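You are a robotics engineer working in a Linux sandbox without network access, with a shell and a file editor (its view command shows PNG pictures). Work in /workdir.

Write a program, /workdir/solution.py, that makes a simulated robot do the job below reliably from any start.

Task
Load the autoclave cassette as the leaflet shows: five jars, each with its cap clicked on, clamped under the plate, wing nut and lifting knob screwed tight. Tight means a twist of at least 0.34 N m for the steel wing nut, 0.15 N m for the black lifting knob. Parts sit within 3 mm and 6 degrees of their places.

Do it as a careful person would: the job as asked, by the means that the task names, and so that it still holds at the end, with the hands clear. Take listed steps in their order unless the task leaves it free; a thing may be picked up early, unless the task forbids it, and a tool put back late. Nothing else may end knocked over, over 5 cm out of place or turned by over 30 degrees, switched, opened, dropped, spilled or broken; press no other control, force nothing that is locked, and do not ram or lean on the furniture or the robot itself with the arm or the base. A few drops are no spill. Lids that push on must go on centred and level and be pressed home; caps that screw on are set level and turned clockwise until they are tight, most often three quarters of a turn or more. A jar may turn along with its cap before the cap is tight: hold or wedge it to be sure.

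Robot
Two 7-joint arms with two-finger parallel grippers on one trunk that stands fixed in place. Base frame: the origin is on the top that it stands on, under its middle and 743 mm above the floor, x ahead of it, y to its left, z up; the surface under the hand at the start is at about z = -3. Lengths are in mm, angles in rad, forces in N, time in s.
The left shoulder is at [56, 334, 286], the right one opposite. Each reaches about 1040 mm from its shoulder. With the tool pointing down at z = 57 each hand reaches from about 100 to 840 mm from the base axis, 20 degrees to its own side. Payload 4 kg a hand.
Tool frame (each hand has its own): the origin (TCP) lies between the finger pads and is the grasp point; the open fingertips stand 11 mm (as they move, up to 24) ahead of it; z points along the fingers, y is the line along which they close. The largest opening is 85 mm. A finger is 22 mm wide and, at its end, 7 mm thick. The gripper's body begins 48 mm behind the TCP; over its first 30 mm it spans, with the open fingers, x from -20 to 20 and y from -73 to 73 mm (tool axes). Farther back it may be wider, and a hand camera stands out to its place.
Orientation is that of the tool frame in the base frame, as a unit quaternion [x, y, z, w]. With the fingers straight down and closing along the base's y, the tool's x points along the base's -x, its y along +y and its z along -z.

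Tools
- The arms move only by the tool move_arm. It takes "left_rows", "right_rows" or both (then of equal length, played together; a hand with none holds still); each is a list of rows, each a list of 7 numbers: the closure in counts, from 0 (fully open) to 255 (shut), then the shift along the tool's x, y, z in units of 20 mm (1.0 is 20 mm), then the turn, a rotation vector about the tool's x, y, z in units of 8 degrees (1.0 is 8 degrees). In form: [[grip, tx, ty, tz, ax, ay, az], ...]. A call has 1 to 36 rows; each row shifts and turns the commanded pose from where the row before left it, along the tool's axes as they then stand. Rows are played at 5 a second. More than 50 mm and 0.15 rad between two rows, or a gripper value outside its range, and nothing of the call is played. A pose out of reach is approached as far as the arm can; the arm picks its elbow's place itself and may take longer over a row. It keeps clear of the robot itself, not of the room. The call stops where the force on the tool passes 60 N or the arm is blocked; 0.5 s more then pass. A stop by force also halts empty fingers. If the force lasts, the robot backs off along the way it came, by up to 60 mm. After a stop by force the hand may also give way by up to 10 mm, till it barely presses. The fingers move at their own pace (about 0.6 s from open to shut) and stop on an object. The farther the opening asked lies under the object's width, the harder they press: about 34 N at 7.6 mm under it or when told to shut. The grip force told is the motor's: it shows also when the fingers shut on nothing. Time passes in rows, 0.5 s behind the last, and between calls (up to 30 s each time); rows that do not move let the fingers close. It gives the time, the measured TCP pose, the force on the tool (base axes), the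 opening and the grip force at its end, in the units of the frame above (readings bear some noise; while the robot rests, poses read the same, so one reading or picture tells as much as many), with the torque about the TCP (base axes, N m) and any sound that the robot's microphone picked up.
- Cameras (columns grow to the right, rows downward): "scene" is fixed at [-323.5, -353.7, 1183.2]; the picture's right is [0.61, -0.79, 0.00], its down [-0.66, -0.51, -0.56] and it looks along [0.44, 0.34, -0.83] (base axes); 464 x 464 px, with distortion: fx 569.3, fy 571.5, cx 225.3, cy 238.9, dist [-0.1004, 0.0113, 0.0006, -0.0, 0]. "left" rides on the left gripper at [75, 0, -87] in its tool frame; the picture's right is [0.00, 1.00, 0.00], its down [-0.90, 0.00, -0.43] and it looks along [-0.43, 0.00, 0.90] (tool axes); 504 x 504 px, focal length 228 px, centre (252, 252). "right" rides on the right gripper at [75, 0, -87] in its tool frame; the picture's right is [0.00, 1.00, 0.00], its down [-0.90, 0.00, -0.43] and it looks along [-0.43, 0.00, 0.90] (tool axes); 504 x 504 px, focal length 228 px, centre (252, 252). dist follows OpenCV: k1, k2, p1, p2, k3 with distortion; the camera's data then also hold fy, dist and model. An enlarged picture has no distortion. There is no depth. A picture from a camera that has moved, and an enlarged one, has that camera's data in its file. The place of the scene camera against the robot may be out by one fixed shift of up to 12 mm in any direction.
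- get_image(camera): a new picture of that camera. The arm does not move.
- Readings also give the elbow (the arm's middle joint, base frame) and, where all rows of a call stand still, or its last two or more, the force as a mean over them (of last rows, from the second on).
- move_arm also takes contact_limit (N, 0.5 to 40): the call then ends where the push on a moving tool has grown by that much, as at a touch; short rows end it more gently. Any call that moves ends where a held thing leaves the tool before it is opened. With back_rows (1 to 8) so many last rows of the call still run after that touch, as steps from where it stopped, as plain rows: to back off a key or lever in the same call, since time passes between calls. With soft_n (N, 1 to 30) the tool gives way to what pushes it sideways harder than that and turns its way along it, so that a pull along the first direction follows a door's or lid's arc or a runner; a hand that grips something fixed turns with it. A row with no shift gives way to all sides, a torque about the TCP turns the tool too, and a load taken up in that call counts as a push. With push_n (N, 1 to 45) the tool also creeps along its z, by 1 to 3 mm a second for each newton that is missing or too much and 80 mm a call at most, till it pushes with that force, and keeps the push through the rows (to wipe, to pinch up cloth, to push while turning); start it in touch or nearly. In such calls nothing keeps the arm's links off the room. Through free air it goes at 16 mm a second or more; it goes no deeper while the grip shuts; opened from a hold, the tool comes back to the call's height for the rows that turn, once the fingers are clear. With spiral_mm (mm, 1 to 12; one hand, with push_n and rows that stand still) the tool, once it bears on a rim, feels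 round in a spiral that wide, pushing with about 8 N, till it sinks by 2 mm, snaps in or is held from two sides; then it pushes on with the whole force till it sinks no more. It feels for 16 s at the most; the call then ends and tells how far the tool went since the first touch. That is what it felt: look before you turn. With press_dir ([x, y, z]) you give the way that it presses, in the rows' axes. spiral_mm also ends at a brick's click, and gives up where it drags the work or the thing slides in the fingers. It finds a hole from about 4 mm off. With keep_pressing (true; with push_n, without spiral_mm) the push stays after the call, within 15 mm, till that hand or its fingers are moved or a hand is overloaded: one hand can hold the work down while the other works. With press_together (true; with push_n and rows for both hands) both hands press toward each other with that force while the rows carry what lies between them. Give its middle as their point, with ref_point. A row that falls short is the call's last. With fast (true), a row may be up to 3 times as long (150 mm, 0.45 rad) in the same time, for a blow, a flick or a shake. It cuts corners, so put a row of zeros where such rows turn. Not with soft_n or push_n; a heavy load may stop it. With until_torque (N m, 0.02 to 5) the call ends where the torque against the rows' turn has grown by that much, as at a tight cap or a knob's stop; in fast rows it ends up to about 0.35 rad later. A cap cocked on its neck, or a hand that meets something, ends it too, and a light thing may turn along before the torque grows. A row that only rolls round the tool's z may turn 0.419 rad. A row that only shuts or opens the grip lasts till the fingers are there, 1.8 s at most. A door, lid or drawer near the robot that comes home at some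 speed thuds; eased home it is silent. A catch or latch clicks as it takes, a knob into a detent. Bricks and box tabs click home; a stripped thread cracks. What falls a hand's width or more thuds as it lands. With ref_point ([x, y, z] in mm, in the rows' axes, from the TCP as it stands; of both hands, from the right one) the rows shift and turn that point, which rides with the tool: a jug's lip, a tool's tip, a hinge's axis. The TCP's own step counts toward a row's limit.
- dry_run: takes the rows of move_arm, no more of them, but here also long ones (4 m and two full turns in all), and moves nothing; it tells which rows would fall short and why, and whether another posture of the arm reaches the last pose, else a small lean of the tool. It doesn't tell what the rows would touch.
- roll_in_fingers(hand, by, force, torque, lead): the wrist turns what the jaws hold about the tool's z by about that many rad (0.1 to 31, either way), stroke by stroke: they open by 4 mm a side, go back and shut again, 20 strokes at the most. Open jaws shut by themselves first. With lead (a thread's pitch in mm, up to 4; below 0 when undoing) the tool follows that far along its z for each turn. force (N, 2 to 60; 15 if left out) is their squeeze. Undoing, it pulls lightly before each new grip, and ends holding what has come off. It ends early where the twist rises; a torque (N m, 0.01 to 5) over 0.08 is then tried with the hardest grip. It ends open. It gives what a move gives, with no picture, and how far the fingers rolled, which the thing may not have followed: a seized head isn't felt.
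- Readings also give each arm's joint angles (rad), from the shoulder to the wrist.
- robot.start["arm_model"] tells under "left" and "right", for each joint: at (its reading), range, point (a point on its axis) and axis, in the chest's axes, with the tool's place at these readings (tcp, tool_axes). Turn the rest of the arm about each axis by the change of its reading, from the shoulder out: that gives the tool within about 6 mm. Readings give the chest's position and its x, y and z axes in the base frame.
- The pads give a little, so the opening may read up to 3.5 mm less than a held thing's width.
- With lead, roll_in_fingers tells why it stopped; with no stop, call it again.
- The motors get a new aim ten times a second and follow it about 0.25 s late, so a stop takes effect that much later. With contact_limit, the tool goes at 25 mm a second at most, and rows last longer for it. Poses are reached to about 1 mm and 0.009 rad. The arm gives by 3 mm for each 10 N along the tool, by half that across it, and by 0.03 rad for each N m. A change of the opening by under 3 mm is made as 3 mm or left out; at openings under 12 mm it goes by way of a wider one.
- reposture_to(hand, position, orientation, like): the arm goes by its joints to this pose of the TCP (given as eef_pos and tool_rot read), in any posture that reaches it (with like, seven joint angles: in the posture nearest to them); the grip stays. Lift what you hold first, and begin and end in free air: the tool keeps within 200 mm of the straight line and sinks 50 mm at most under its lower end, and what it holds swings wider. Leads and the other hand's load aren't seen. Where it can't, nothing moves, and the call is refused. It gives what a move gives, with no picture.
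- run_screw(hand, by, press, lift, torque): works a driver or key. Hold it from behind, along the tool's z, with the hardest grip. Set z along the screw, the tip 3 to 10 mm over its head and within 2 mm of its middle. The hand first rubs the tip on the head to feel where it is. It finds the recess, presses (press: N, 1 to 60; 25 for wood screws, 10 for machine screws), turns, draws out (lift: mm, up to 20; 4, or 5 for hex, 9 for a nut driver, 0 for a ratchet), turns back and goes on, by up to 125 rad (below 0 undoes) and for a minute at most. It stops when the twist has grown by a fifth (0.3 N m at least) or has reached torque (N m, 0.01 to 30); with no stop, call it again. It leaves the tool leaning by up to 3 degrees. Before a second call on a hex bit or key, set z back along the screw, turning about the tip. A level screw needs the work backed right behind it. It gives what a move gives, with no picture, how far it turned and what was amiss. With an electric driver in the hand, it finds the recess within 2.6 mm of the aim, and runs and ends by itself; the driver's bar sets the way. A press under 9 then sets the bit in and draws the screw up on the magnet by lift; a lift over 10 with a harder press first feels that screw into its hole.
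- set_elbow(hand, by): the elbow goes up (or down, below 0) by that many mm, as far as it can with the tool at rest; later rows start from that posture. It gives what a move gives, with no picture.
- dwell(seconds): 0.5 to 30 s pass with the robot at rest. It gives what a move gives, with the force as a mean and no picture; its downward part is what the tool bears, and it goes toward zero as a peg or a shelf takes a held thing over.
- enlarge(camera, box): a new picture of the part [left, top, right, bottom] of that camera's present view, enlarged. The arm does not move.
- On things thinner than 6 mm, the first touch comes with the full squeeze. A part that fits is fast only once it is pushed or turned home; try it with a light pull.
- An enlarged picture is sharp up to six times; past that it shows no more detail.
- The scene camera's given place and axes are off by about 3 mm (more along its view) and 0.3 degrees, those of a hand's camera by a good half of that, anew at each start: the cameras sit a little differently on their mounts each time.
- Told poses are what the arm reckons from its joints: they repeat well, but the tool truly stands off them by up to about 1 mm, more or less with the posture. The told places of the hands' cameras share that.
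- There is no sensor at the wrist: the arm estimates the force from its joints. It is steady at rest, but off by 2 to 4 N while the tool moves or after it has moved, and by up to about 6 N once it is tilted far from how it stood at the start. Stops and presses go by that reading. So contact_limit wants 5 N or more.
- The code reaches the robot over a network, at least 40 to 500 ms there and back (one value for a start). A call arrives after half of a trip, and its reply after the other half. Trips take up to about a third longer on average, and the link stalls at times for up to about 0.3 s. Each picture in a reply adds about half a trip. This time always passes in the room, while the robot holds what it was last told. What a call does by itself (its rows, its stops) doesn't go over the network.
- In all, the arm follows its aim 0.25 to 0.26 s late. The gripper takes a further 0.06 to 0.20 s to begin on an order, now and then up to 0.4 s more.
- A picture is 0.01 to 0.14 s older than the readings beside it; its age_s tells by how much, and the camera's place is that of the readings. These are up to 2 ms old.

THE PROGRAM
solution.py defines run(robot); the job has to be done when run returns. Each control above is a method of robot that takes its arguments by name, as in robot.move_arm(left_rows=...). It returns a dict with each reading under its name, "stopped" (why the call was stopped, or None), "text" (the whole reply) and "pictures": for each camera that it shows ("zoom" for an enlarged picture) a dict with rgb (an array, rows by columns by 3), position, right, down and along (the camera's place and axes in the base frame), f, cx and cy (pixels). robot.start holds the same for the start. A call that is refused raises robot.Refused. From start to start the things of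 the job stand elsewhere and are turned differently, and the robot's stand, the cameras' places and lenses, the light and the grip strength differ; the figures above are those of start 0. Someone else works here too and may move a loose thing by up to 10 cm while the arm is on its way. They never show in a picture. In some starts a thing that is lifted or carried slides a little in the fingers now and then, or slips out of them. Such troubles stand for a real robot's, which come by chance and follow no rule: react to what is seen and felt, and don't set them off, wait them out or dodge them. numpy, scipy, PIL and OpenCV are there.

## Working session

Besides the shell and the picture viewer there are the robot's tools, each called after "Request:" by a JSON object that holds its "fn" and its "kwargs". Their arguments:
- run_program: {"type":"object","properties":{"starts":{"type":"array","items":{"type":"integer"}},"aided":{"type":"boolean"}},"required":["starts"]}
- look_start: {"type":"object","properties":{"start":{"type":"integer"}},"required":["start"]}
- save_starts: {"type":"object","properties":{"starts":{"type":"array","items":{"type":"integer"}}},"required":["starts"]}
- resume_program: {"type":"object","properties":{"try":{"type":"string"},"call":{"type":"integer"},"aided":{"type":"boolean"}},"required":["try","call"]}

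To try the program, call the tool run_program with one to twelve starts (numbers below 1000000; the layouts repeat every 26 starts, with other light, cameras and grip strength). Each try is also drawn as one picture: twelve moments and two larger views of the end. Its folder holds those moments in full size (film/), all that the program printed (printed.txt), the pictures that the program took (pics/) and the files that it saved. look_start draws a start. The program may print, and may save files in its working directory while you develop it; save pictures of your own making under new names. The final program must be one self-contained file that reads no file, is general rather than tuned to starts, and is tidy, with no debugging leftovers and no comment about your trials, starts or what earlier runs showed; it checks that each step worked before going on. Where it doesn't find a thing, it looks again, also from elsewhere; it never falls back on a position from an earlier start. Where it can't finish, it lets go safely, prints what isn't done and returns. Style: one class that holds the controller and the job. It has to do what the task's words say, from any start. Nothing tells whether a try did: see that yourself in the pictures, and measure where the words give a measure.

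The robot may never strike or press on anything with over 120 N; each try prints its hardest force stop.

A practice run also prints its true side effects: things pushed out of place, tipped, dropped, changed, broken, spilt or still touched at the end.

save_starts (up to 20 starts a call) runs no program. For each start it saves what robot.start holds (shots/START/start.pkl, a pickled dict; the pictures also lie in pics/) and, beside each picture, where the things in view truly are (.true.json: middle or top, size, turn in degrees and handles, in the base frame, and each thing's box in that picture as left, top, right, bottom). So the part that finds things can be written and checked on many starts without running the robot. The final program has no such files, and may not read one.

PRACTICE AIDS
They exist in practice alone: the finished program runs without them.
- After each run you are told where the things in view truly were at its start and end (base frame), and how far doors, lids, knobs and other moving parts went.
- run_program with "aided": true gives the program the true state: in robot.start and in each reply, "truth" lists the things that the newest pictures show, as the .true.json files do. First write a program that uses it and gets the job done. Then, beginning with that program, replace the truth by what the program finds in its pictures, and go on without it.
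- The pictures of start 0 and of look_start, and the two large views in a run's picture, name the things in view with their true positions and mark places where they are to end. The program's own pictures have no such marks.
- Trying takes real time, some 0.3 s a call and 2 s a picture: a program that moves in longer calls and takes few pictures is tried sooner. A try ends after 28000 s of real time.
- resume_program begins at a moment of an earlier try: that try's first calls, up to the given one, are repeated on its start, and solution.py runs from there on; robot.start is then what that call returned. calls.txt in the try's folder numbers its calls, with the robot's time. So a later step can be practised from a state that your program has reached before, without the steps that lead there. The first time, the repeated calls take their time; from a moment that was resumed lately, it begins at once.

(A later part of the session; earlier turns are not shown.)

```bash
            self.rise(hand, 230)
            self.opening[hand] = 85.0
            self.find_cassette(hand)
        raise RuntimeError(f"the {hand} camera could not be calibrated")

    def view(self, hand, place):
        """Brings the open hand high over a place."""
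        self.opening[hand] = 85.0
        return self.travel(hand, self.outward(hand, (*place[:2], self.table + SURVEY_HEIGHT)))

    def tour(self, hand, places, boxes=QUARTERS):
        """Whole and enlarged pictures from over each of the places."""
        return [self.picture(hand, box=box) for place in places if self.view(hand, place) for box in (None, *boxes)]

    def chart(self, pictures):
        """Maps the leaflet, the boards and the parts from pictures of the whole table."""
        whole = [picture for picture in pictures if picture.whole]
        guess = Record(kind="leaflet", p=self.cassette.p + (190, 295, 0), R=np.eye(3))
        leaflet = self.find_fixture(guess, whole, 150, range(-24, 25, 2))
        if leaflet.edges < 0.3:
            return
        self.leaflet, self.boards, self.things = leaflet, [], []
        for side in (1, -1):
            guess = Record(kind="board", p=self.cassette.p + 275 * side * leaflet.R[:, 1], R=leaflet.R)
            board = self.find_fixture(guess, whole, 90, range(-10, 11, 2))
            self.boards += [board] * int(board.edges > 0.3)
        if self.free_seats("plate"):
            plate = self.find_fixture(changed(guess, kind="plate", p=guess.p + BOARD[2] * UP), whole, 220, [0])
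            self.remember(self.identify(self.grounded(plate.p), ["plate"], pictures))
        self.recognise(pictures)

    def survey(self):
        self.find_cassette("right")
        pictures = []
        for hand, boxes in (("right", QUARTERS), ("left", QUARTERS[2:])):
            self.calibrate(hand)
            pictures += self.tour(hand, SURVEY[hand], boxes)
        self.chart(pictures)
        while self.leaflet is None or self.missing() and not self.searches:
            self.search()

    def search(self):
        """Maps the table anew from other places, with each hand also looking at the other's side."""
        self.searches += 1
        if self.searches > 6:
            raise RuntimeError("not in sight: " + ", ".join(self.missing()))
        shift = ring_of(45, 0, 7)[3 * self.searches % 7, :2]
        pictures = self.tour("right", [(400, 110), *SURVEY["right"], (570, -20)] + shift)
        pictures += self.tour("left", [(330, -170), *SURVEY["left"]] + shift)
        self.chart(pictures)
        self.search_cassette(pictures)

    def search_cassette(self, pictures):
        """Looks for a missing part of the kind that is due on the cassette itself, seated or not."""
        kind = next(kind for kind in PARTS if self.free_seats(kind))
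        points = [self.seat(kind, index) for index in self.free_seats(kind)]
        points += [self.grounded(self.cassette.p + self.cassette.R @ offset)
                   for offset in (*ring_of(65, 0, 10), *ring_of(30, 0, 5))]
        for point in points if kind in self.missing() else ():
            if kind in self.missing(SURE):
                self.remember(self.identify(point, [kind], pictures, 24))

    def look_around(self, point):
        """Maps anew the surroundings of a point where a part went missing."""
        hand, pictures = self.nearer_hand(point), []
        away = self.outward(hand, point)[1]
        distance = np.clip(np.linalg.norm((point - self.shoulder[hand])[:2]) - 30, 180, 540)
        for aside in (-60, 60):
            if self.view(hand, self.shoulder[hand] + away[:, :2] @ (distance, aside)):
                pictures += [self.picture(hand), self.picture(hand, self.grounded(point), 190)]
        self.things = [thing for thing in self.things
                       if np.linalg.norm((thing.p - point)[:2]) > 120 or thing.kind == "plate"]
        self.recognise(pictures)
        if np.linalg.norm((point - self.cassette.p)[:2]) < 200:
            self.search_cassette(pictures)

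    def follow_boards(self, hand):
        """Updates the boards from a picture, as they slide easily."""
        views = [analyse(self.picture(hand))]
        for board in self.boards:
            fitted, _ = refine(board, views, [5, 5, 0.1, 1e-4, 1e-4, 0.02], 6)
            if fitted.edges > 0.4:
                board.p, board.R = fitted.p, fitted.R

    def measure_held(self, hand):
        """Finds how the held part has slid and tipped between the pads."""
        held, part, (p, R) = self.held[hand], PARTS[self.held[hand].kind], self.pose(hand)
        guess = changed(held, p=p + R @ held.p, R=R @ held.R)
        pivot = guess.p + guess.R[:, 2] * part.band
        views = [analyse(self.picture(hand, pivot, min(part.radius, 30) + 22))]
        spread = [0.8, 0.5, 2, 0.005, 0.04, 0.1 * (held.kind == "nut") + 0.005]
        fits = [refine(guess, views, spread, 2.0, R)[0]]
        slid = [changed(guess, p=guess.p - slide * UP) for slide in range(2, 17, 2)]
        fits += [refine(guess, views, spread, 2.0, R)[0] for guess in scan(slid, views, 1.3, 1.0, R)[:2]]
        tips = turn(np.mgrid[-2:3, -3:4, 0:1].reshape(3, -1).T @ R.T, 7 * DEG)
        tipped = [changed(guess, p=pivot + tip @ (guess.p - pivot) - slide * UP, R=tip @ guess.R)
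                  for tip in tips for slide in (0, 6)]
        fits += [refine(guess, views, [2, 0.5, 3, 0.06, 0.06, 0.06], 2.0, R)[0]
                 for guess in scan(tipped, views, 4, 1.0, R)[:3]]
        best = fits[np.argmax([fit.edges - doubt for fit, doubt in zip(fits, (0, 0.04, 0.04, 0.12, 0.12, 0.12))])]
        self.debug = fits
        if best.edges > 0.22:
            held.p, held.R = (best.p - p) @ R, R.T @ best.R

    def measure_seat(self, hand, kind, index):
        """Where exactly a seat is now.  None if the cassette had to be looked for, or a cap's jar is gone."""
        load, views = self.as_loaded(), [analyse(self.picture(hand, self.cassette.p + 50 * UP, 125))]
        turned = [changed(load, R=R @ load.R) for R in turn(UP, np.arange(-30, 31, 6) * DEG)]
        near, far = (refine(guess[0], views, [2, 2, 0.3, 1e-4, 1e-4, 0.03], 2.5)[0]
                     for guess in (scan([load], views, 4, 1.0), scan(turned, views, 50, 2.5)))
        found = far if far.edges > near.edges + 0.12 else near
        self.debug = [near, far]
        if found.edges < 0.22:
            self.find_cassette(hand)
            return None
        self.cassette = Record(p=np.r_[found.p[:2], self.table], R=found.R)
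        seat = self.seat(kind, index)
        if kind != "jar":
            under = Record(kind="rod", p=self.cassette.p, R=np.eye(3))
            under = changed(under, kind="jar", p=self.seat("jar", index)) if kind == "cap" else under
            under, _ = refine(under, views, [0.8, 0.8, 0.3, 1e-4, 1e-4, 1e-4], 1.5)
            self.debug.append(under)
            if under.edges > 0.3:
                seat[:2] = under.p[:2]
        return seat

''')
rep("camera.free = hand_mask(camera)\n        return camera","camera.free, camera.whole = hand_mask(camera), box is None\n        return camera")
between('    def foot(self','    def approach(self','''    def in_hand(self, hand):
        """The held part in the base frame."""
        held, (p, R) = self.held[hand], self.pose(hand)
        return changed(held, p=p + R @ held.p, R=R @ held.R)

    def sink(self, hand, height, **options):
        """Lowers the held part's foot toward a height over the table.  Returns the height where it stopped."""
        p, R = self.aim[hand]
        drop = (p + R @ self.held[hand].p)[2] - self.table - height
        self.lower(hand, p - max(drop, 1.0) * UP, **options)
        return self.in_hand(hand).p[2] - self.table

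    def holding(self, hand):
        """Whether the part is still between the fingers."""
        held = self.held[hand]
        if held and self.state[hand + "_gripper_width"] < self.opening[hand] + 0.9:
            print(f"the {held.kind} has slipped out of the fingers")
            self.held[hand], self.lost_at = None, self.pose(hand)[0]
            self.rise(hand, 210)
        return self.held[hand] is not None

''')
rep("guess = changed(held, p=p + R @ held.p, R=R @ held.R)\n        pivot","guess = self.in_hand(hand)\n        pivot")
between('    def pick(self',None,'''    def forget(self, thing):
        self.things = [other for other in self.things if other is not thing]

    def pick(self, thing):
        """Measures a part from two sides, grips it and lifts it.  Returns the hand, or None."""
        grasp, part, pictures = self.approach(thing), PARTS[thing.kind], []
        self.lost_at = middle_of(thing)
        if grasp is None:
            return None
        hand = grasp.hand
        self.follow_boards(hand)
        for _ in range(4):
            point = middle_of(thing)
            pictures = pictures[-2:] + [self.picture(hand, point, max(part.radius, part.height / 2) + 28)]
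            point[2] = min(self.grounded(point)[2], thing.p[2] + BOARD[2])
            seen = self.identify(point, [thing.kind], pictures)
            if seen is None:
                self.phantoms.append(thing.p)
                self.forget(thing)
                self.rise(hand, 210)
                return None
            thing.p, thing.R = seen.p, seen.R
            p, R = self.aim[hand]
            nearest = sorted(self.grasps(thing, [hand])[:40],
                             key=lambda g: g.cost + 12 * np.linalg.norm(rotvec(R.T @ g.pose[1])))
            grasp = next((g for g in nearest[:12] if self.hover(g)), None)
            if grasp is None:
                self.lost_at = None
                return None
            if len(pictures) > 1 and np.linalg.norm(grasp.hover[0] - p) < 12:
                break
        self.forget(thing)
        if not self.grip(grasp, thing):
            self.rise(hand, 210)
            return None
        self.lost_at = None
        self.play(hand, [(self.aim[hand][0] + 10 * UP, grasp.pose[1]), (grasp.hover[0] + 10 * UP, grasp.pose[1])], 20)
        return hand if self.holding(hand) else None

    def grip(self, grasp, thing):
        """Goes from the hover to the grasp and shuts the jaws.  Backs off unless they close on the part."""
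        hand, (goal, R) = grasp.hand, grasp.pose
        if self.lower(hand, goal):
            if np.linalg.norm(self.aim[hand][0] - goal) > 4.5:
                self.play(hand, [grasp.hover])
                return False
            self.shift(hand, -R[:, 2] * (fingertip(grasp.width) - fingertip(grasp.ajar) + 1))
        width = self.jaws(hand, PARTS[thing.kind].shut)
        if not -4.5 < width - grasp.width < 14:
            self.jaws(hand, max(grasp.ajar, width + 4))
            self.play(hand, [grasp.hover])
            return False
        # Closing, the pads centre the part and turn its axis into their own plane.
        p, R = self.pose(hand)
        own, point = R.T @ thing.R, (grasp.point - p) @ R * [1, 0, 1]
        square = own[:, 2] * ([1, 0, 1] if abs(own[1, 2]) < 0.75 else [0, 1, 0])
        own = swing(own[:, 2], square / np.linalg.norm(square)) @ own
        self.held[hand] = changed(thing, p=point + own @ thing.R.T @ (thing.p - grasp.point), R=own,
                                  width=max(grasp.width, width), direct=grasp.direct and width < grasp.width + 2.5)
        return True

    def release(self, hand, back=60.0):
        """Lets the held part go and draws the hand back.  Returns the part as it was left."""
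        thing = self.in_hand(hand)
        self.jaws(hand, thing.width + RELEASE)
        self.held[hand] = None
        self.shift(hand, -back * self.aim[hand][1][:, 2], step=20)
        return thing

    def set_down(self, hand):
        """Puts the held part on a free spot: upright if the grip allows, else so that it can be righted next."""
        self.measure_held(hand)
        held, part = self.held[hand], PARTS[self.held[hand].kind]
        spots, lean = self.free_spots(hand, part.radius), np.arccos(np.clip(-held.R[2, 2], -1, 1))
        for tilt in (tilt for tilt in (0, np.pi, np.pi / 2) if abs(tilt - lean) < 64 * DEG and len(spots)):
            poses = ((p, R) for p, R in self.placings(hand, spots, tilt)[::3] if tilt != np.pi / 2 or any(
                grasp.cost < 48 for grasp in self.grasps(changed(held, p=p + R @ held.p, R=R @ held.R), [hand])[:1]))
            for p, R in islice(poses, 12):
                if self.travel(hand, (p + 30 * UP, R), [(p, R), (p - 60 * R[:, 2], R)], rest=1):
                    self.lower(hand, p - 5 * UP, force=6.0, step=2.5)
                    return self.remember(self.release(hand)) if self.holding(hand) else None
                if not self.holding(hand):
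                    return None
        raise RuntimeError(f"there is no place to put the {held.kind} down")

    def turn_over(self, hand):
        """Passes an upside-down part to the other hand, which takes it from the opposite side."""
        other, held, part = HANDS[hand == "left"], self.held[hand], PARTS[self.held[hand].kind]
        across = SIDEWAYS * (1 if hand == "right" else -1)
        R = swing(-UP, across) @ tool_axes(np.pi)
        R = swing(R @ held.R[:, 2], across) @ R
        if not self.travel(hand, (np.array([430, 0, self.table + 270]) - R @ held.p, R)):
            return hand
        self.measure_held(hand)
        thing, R = self.in_hand(hand), swing(-UP, -across) @ tool_axes(across[1] * np.pi / 2)
        point = thing.p + part.band * thing.R[:, 2]
        p = point + (fingertip(part.width) - part.depth[0]) * across
        grasp = Record(hand=other, pose=(p, R), hover=(p + 80 * across, R), point=point, width=part.width,
                       ajar=part.ajar, direct=True)
        self.opening[other] = part.ajar
        if self.follow(other, self.route(other, grasp.hover), rest=3) and self.grip(grasp, thing):
            self.release(hand, 80)
            return other
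        return hand

    # ------------------------------------------------------------------- seating

    def deliver(self, hand, index, above):
        """Brings the held part to a height over its seat, after a look at both."""
        held = self.held[hand]
        for _ in range(3):
            expected = self.seat(held.kind, index)
            for p, R in self.placings(hand, [expected], roll_wanted=np.pi / 2 * (held.kind in TWIST))[:36:3]:
                aside = R[:, 0] * [1, 1, 0] * max(75, PARTS[held.kind].radius + 24)
                view = p - aside + UP * (ROD_TOP + 24 - SEAT[held.kind])
                if any(self.holding(hand) and self.travel(hand, (place, R), [(p + above * UP, R), (p, R)])
                       for place in (view, view + aside)):
                    break
            else:
                return False
            self.measure_held(hand)
            seat, axis = self.measure_seat(hand, held.kind, index), R @ held.R[:, 2]
            if not self.holding(hand) or -held.R[2, 2] < np.cos((PARTS[held.kind].lean + 7) * DEG):
                return False
            if seat is not None and np.linalg.norm(seat - expected) < 8 and axis[2] > np.cos(4 * DEG):
                R = swing(axis, UP) @ R
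                hover = seat + above * UP - R @ held.p
                level = (np.r_[hover[:2], self.aim[hand][0][2]], R)
                return not self.play(hand, [level, level, (hover, R)], step=35, rest=2)
        return False

    def press(self, hand, force, **options):
        """Pushes straight down with a force, from a touch, and eases off again."""
        R = self.aim[hand][1]
        self.play(hand, [self.aim[hand]], rest=5, push_n=force, press_dir=(-UP @ R).tolist(), **options)
        self.aim[hand] = (self.pose(hand)[0] - GIVE * self.state[hand + "_wrist_force"][2] * UP, R)
        self.play(hand, [(self.pose(hand)[0], R)])

    def caught(self, hand, lift=6.0):
        """Pulls lightly and tells whether the held part stays where it is."""
        return bool(self.lower(hand, self.aim[hand][0] + lift * UP, force=8.0, step=max(1.0, lift / 15)))

    def insert_jar(self, hand, index):
        return self.deliver(hand, index, 26) and abs(self.sink(hand, FLOOR - 6, step=4) - FLOOR) < 4

    def insert_cap(self, hand, index):
        if not self.deliver(hand, index, 18) or self.sink(hand, SEAT["cap"] - 8, force=14.0, step=2) > SEAT["cap"] + 4.5:
            return False
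        for force in (27.0, 38.0):
            if self.holding(hand) and "snap" not in self.sounds:
                self.press(hand, force)
        return True

    def insert_on_rod(self, hand, index):
        """Slips the plate, the ring or the nut over the rod and lowers it until it rests."""
        seat = SEAT[self.held[hand].kind]
        if not self.deliver(hand, index, ROD_TOP + 10 - seat):
            return False
        height = self.sink(hand, ROD_TOP - 9, force=6.0, step=2)
        if self.holding(hand) and abs(height - ROD_TOP + 1) < 4:
            self.press(hand, 8.0, spiral_mm=4.0)
        for force in (8.0, 14.0):
            if not self.holding(hand) or self.in_hand(hand).p[2] > self.table + ROD_TOP - 4:
                return False
            if self.sink(hand, seat - 5, force=force, step=4) < seat + 3.5:
                return True
        return False

    def insert_knob(self, hand, index):
        """Sets the knob on the rod and starts its thread."""
        if not self.deliver(hand, index, 10) or abs(self.sink(hand, ROD_TOP - 6, force=6.0, step=1.5) - ROD_TOP) > 3.5:
            return False
        self.roll(hand, self.in_hand(hand).p, np.pi, 1.5)
        return self.holding(hand) and self.caught(hand)

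    def carry(self, thing, index):
        """Takes a part to its seat and returns it as it was left there.

        Returns None if it was lost on the way, or had to be set down for a better grip.
        """
        hand = self.pick(thing)
        if hand and self.held[hand].R[2, 2] > np.cos(25 * DEG):
            hand = self.turn_over(hand)
        if hand is None:
            return None
        insert = {"jar": self.insert_jar, "cap": self.insert_cap, "knob": self.insert_knob}
        for _ in range(2):
            if not (self.holding(hand) and self.held[hand].direct):
                break
            if insert.get(thing.kind, self.insert_on_rod)(hand, index) and self.holding(hand):
                return self.release(hand, max(60, ROD_TOP - SEAT[thing.kind] - PARTS[thing.kind].band + 25))
            if self.holding(hand) and self.in_hand(hand).p[2] < self.table + ROD_TOP + 8:
                if self.caught(hand, 30.0) and self.holding(hand):
                    self.lost_at = self.release(hand, 90).p
                else:
                    self.rise(hand, 240)
        if self.holding(hand):
            self.set_down(hand)
        return None

    # ----------------------------------------------------------------- fastening

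    def stand_over(self, point, width, headings):
        """Brings an upright hand's fingertips down to just over a point.  Returns the hand."""
        first = self.nearer_hand(point)
        place = point + fingertip(width) * UP
        for hand in (first, HANDS[first == "left"]):
            self.opening[hand] = width
            for R in sorted(tool_axes(np.array(headings)), key=lambda R: abs(self.arm_terms(hand, place, R)[2] - 0.9)):
                above = place + UP * max(50, self.table + ROD_TOP + 25 - point[2])
                clear = width or self.clearance(place[None], R[None], width)[0] > 3
                if clear and self.travel(hand, (above, R), [(place, R)]):
                    self.lower(hand, place)
                    return hand
        raise RuntimeError("no hand can get over the cassette")

    def click_cap(self, cap):
        """Presses a cap that has not clicked yet with the shut fingertips.  Tells whether it is home."""
        if "snap" in self.sounds:
            return True
        top = np.r_[cap.p[:2], self.table + TOP["cap"]]
        hand = self.stand_over(top + 12 * UP, 0, np.arange(0, 360, 30) * DEG)
        touched = self.lower(hand, top + (fingertip(0) - 4) * UP, step=2)
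        if touched:
            self.press(hand, 45.0)
        proud = self.pose(hand)[0][2] - fingertip(0) - top[2]
        self.rise(hand, 210)
        return "snap" in self.sounds or bool(touched) and abs(proud) < 1.2

    def roll(self, hand, hub, angle, sink=0.0):
        """Turns the hand clockwise round an upright line.  Returns two readings of the twist against it."""
        p, R = self.aim[hand]
        n = int(abs(angle) / 0.4) + 1
        steps = [(turn(UP, -angle * i / n), sink * i / n) for i in range(1, n + 1)]
        self.play(hand, [(hub + spin @ (p - hub) - drop * UP, spin @ R) for spin, drop in steps],
                  angle=0.41 if np.hypot(*R[:2, 2]) < 1e-6 else 0.145)
        lag = rotvec(self.pose(hand)[1].T @ self.aim[hand][1])[2]
        return np.array([self.state[hand + "_ft_torque"][2], lag / 0.03])

    def grip_on_rod(self, thing, width, headings):
        """Grips the nut or the knob where it sits, with the hand exactly upright.  Returns the hand, or None."""
        part = PARTS[thing.kind]
        tips = thing.p + (part.band - part.depth[0] + fingertip(width) - fingertip(part.width)) * UP
        hand = self.stand_over(tips, width, headings)
        p, R = self.aim[hand]
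        self.play(hand, [(p, tool_axes(heading_of(R)))])
        if abs(self.jaws(hand, 0) - part.width) < 4:
            return hand
        self.jaws(hand, width)
        self.rise(hand, 250)
        return None

    def tighten_nut(self, nut):
        """Runs the wing nut down in half turns, feeling the twist in steps that shrink as it grows."""
        wings = np.arctan2(nut.R[1, 0], nut.R[0, 0])
        hand = self.grip_on_rod(nut, 62, [wings, wings + np.pi])
        if hand is None:
            return False
        level = self.table + TOP["ring"] + 4.5 + fingertip(PARTS["nut"].width)
        readings, twists, left = [], [0.0] * 3, self.present_roll(hand) + np.pi / 2
        for _ in range(18):
            while left > 1e-6:
                step = min(left, np.clip((TWIST["nut"] - max(twists[-2:])) * 1.3, 8 * DEG, 30 * DEG))
                readings.append(self.roll(hand, nut.p, step, PITCH * step / (2 * np.pi)))
                twists.append(np.mean(readings[-1] - np.median(readings[:40], 0)))
                left -= step
                if any(np.mean(twists[-n:]) > TWIST["nut"] + 0.12 / n for n in (2, 3, 6)):
                    self.jaws(hand, 62)
                    self.rise(hand, 220)
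                    return True
            self.jaws(hand, 62)
            self.roll(hand, nut.p, -np.pi, self.aim[hand][0][2] - level)
            left = np.pi
            if self.jaws(hand, 0) < PARTS["nut"].width - 4:
                break
        raise RuntimeError("the wing nut does not come tight")

    def tighten_knob(self, knob):
        hand = self.grip_on_rod(knob, PARTS["knob"].ajar, np.arange(0, 360, 30) * DEG)
        for _ in range(3 if hand else 0):
            reply = self.call("roll_in_fingers", hand=hand, by=31.0, force=20.0, torque=TWIST["knob"], lead=PITCH)
            self.aim[hand] = self.pose(hand)
            if reply["fingers rolled"] < 30 and reply["strokes"] < 20 and not reply["stopped"]:
                self.jaws(hand, 50)
                self.rise(hand, 260)
                return True
        return False

    # ------------------------------------------------------------------- the job

    def choose(self, kind):
        """The part of a kind that is seated already, or else the easiest to take."""
        if self.lost_at is not None:
            self.look_around(self.lost_at)
            self.lost_at = None
        while not any(thing.kind == kind for thing in self.things):
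            self.search()
        return min((thing for thing in self.things if thing.kind == kind), key=lambda thing: (
            self.seat_under(thing) is None, min([grasp.cost for grasp in self.grasps(thing)[:1]] + [200])))

    def fit(self, kind):
        """Gets one more part of a kind onto its seat and fastens it there."""
        fasten = {"cap": self.click_cap, "nut": self.tighten_nut, "knob": self.tighten_knob}
        for _ in range(14):
            thing = self.choose(kind)
            index = self.seat_under(thing)
            self.sounds.clear()
            if index is None:
                index = self.free_seats(kind)[0]
                thing = self.carry(thing, index)
            if thing:
                self.forget(thing)
                if kind not in fasten or fasten[kind](thing):
                    self.filled[kind].add(index)
                    return
                self.lost_at = thing.p
        raise RuntimeError(f"the {kind} could not be fitted")

    def let_go(self):
        """Puts down whatever is held and takes both hands away."""
        for hand in HANDS:
            with suppress(RuntimeError, self.robot.Refused):
                self.knocks = 0
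                if self.holding(hand):
                    self.set_down(hand)
            with suppress(RuntimeError, self.robot.Refused):
                if self.holding(hand):
                    self.sink(hand, -10)
                    self.release(hand)
                if not self.parked[hand]:
                    self.jaws(hand, max(self.opening[hand], 62))
                    self.rise(hand, 280)
                    self.park(hand)

    def load(self):
        try:
            self.survey()
            for kind in PARTS:
                while self.free_seats(kind):
                    self.fit(kind)
            print("the cassette is loaded")
        except (RuntimeError, self.robot.Refused) as trouble:
            left = ", ".join(f"{len(self.free_seats(kind))} x {kind}" for kind in PARTS if self.free_seats(kind))
            print(f"stopped, because {trouble}; not fitted: {left}")
        self.let_go()


def run(robot):
    CassetteLoader(robot).load()
''')
rep('from types import','from contextlib import suppress\nfrom itertools import islice\nfrom types import')
rep('NUT_TWIST, KNOB_TWIST = 0.55, 0.3   # N m','TWIST = {"nut": 0.46, "knob": 0.3}  # N m')
open('loader.py','w').write(s)
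EOF
cat > tools/dev.py <<'EOF'
"""dev only: the loader with logging"""
from rec import *
import traceback, time
v=lambda a,n=1: ','.join('%.*f'%(n,x) for x in a)
tilt=lambda t: round(np.degrees(np.arccos(np.clip(t.R[2,2],-1,1))))
class Dev(Recorder):
    def err(s,t):
        c=[x for x in s.truth if NAMES.get(x['name'])==t.kind]
        if not c: return ''
        c=min(c,key=lambda x:np.linalg.norm(x['centre']-middle_of(t))); return ' err %s tilt %d'%(v(middle_of(t)-c['centre']),c['tilt'])
    def say(s,*a): print('t%.0f #%d'%(s.state['t'],s.ncall),*a)
    def map(s): return ' '.join('%s%s:%.2f'%(t.kind[0],tilt(t) or '',t.score) for t in sorted(s.things,key=lambda t:t.kind))+' missing '+str(s.missing())
    def calibrate(s,h): s.tag='calib'; super().calibrate(h); s.tag='survey'; s.say('calib',h,v(s.correction[h][:3]),v(s.cassette.p))
    def chart(s,P): super().chart(P); s.say('chart',s.leaflet and '%.2f'%s.leaflet.edges,v([b.edges for b in s.boards],2),s.map())
    def search(s): s.tag='search'; s.say('SEARCH'); super().search()
    def look_around(s,p): s.tag='around'; super().look_around(p); s.say('AROUND',v(p,0),s.map())
    def find_cassette(s,h): s.tag='survey'; super().find_cassette(h); s.say('cassette',v(s.cassette.p))
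    def pick(s,t):
        s.tag='pick '+t.kind; h=super().pick(t)
        if not h: s.say('NO PICK',t.kind,v(t.p,0))
        return h
    def grip(s,g,t):
        e=s.err(t); sc=max(x.score for x in s.debug) if hasattr(s.debug[0],'score') else 0; ok=super().grip(g,t)
        s.say('grip' if ok else 'NO GRIP',t.kind,v(t.p,0),'tilt',tilt(t),'s%.2f'%sc+e,g.hand[0],'D' if g.direct else '-','cost%.0f'%g.cost,s.state[g.hand+'_gripper_width']); return ok
    def measure_held(s,h):
        s.tag='held '+s.held[h].kind; b=changed(s.held[h]); super().measure_held(h); d=middle_of(s.held[h])-middle_of(b); a=np.degrees(np.arccos(min(1,b.R[:,2]@s.held[h].R[:,2])))
        if np.linalg.norm(d)>1.5 or a>2 or s.debug[0].edges<.35: s.say('  held',v([f.edges for f in s.debug],2),'moved',v(d),'%.0fdeg'%a+s.err(s.in_hand(h)),'mine',tilt(s.in_hand(h)))
    def measure_seat(s,h,k,i):
        s.tag='cassette '+k; b=s.seat(k,i); r=super().measure_seat(h,k,i)
        if r is None or np.linalg.norm(r-b)>1.5 or min(s.debug[0].edges,s.debug[-1].edges)<.35: s.say('  seat',v([f.edges for f in s.debug],2),r is not None and v(r-b))
        return r
    def release(s,h,back=60.):
        t=super().release(h,back); s.say('  left',t.kind,v(t.p-s.table*UP),'tilt',tilt(t),*s.sounds); return t
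    def press(s,h,f,**o):
        super().press(h,f,**o)
        if o or f>40: s.say('  PRESS',f,o,v(s.pose(h)[0]-s.table*UP),s.sounds)
    def caught(s,h,lift=6.):
        z=s.in_hand(h).p[2]-s.table; r=super().caught(h,lift); s.say('  caught?',lift,'%.1f'%z,r); return r
    def turn_over(s,h): r=super().turn_over(h); s.say('TURN OVER',h,r); return r
    def roll(s,h,hub,a,sink=0.):
        r=super().roll(h,hub,a,sink); s.rolls=getattr(s,'rolls',[])+[(a,*r)]; return r
    def tighten_nut(s,n):
        s.rolls=[]
        try: return super().tighten_nut(n)
        finally:
            R=np.array([r for r in s.rolls if r[0]>0])
            if len(R): B=R[:,1:]-np.median(R[:40,1:],0); s.say('nut turns %.2f'%(R[:,0].sum()/2/np.pi),'sd',v(B[:40].std(0),2),'%.2f'%B[:40].mean(1).std(),' '.join('%d:%.2f'%(a/DEG,b) for a,b in zip(R[-12:,0],B[-12:].mean(1))),*s.sounds); np.save('nut.npy',R)
    def call(s,c,**a):
        r=super().call(c,**a)
        if c=='roll_in_fingers': s.say('knob',r['fingers rolled'],r['strokes'],r['stopped'],[l for l in r['text'].split('\n') if not l.startswith(('left_','right_','chest','t:','fingers rolled','strokes'))],v(s.pose(a['hand'])[0]-s.table*UP))
        return r
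    def choose(s,k): s.save(k); return super().choose(k)
def run(robot):
    L=Dev(robot); L.resume(); t0=time.time()
    try: L.load()
    except Exception: traceback.print_exc(limit=-4)
    import resource
    print('end',L.state['t'],'real %.0f cpu %.0f mem %d'%(time.time()-t0,time.process_time(),resource.getrusage(0).ru_maxrss/1000))
EOF
python3 - <<'EOF'
s=open('/workdir/tools/rec.py').read()
s=s.replace('''    def fit(s,kind,*a):
        s.save(kind); return super().fit(kind,*a)
''','').replace("stacked=list(s.stacked),","boards=[dict(vars(b)) for b in s.boards],leaflet=s.leaflet,").replace("'hand','tool','width')","'hand','tool','width','whole')").replace("not in('robot','state')","not in('robot','state','debug')")
open('/workdir/tools/rec.py','w').write(s)
EOF
sed -i 's/aided/dev/g' solution.py; python3 -m pyflakes loader.py 2>/dev/null; python3 -c "import loader"; cd tools; python3 t_close.py held 021_start33 | cut -c1-100
```

```text
Traceback (most recent call last):
  File "/workdir/tools/t_close.py", line 16, in <module>
    out.append('\n  %d %s e%.2f/%.2f moved %s err %s tilt %d/%s'%(i,kind,*[x.edges for x in L.debug],v(middle_of(h)-middle_of(b)),t and v((middle_of(f)-middle_of(t))@R),tilt(f),t and t.tilt))
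               ~~~~~~~~~~~~~~~~~~~~~~~~~~~~~~~~~~~~~~~~~~~~~~~~~^~~~~~~~~~~~~~~~~~~~~~~~~~~~~~~~~~~~~~~~~~~~~~~~~~~~~~~~~~~~~~~~~~~~~~~~~~~~~~~~~~~~~~~~~~~~~~~~~~~~~~~~~~~~~~~~~~~~~~~~~~~~~~
TypeError: not all arguments converted during string formatting
```

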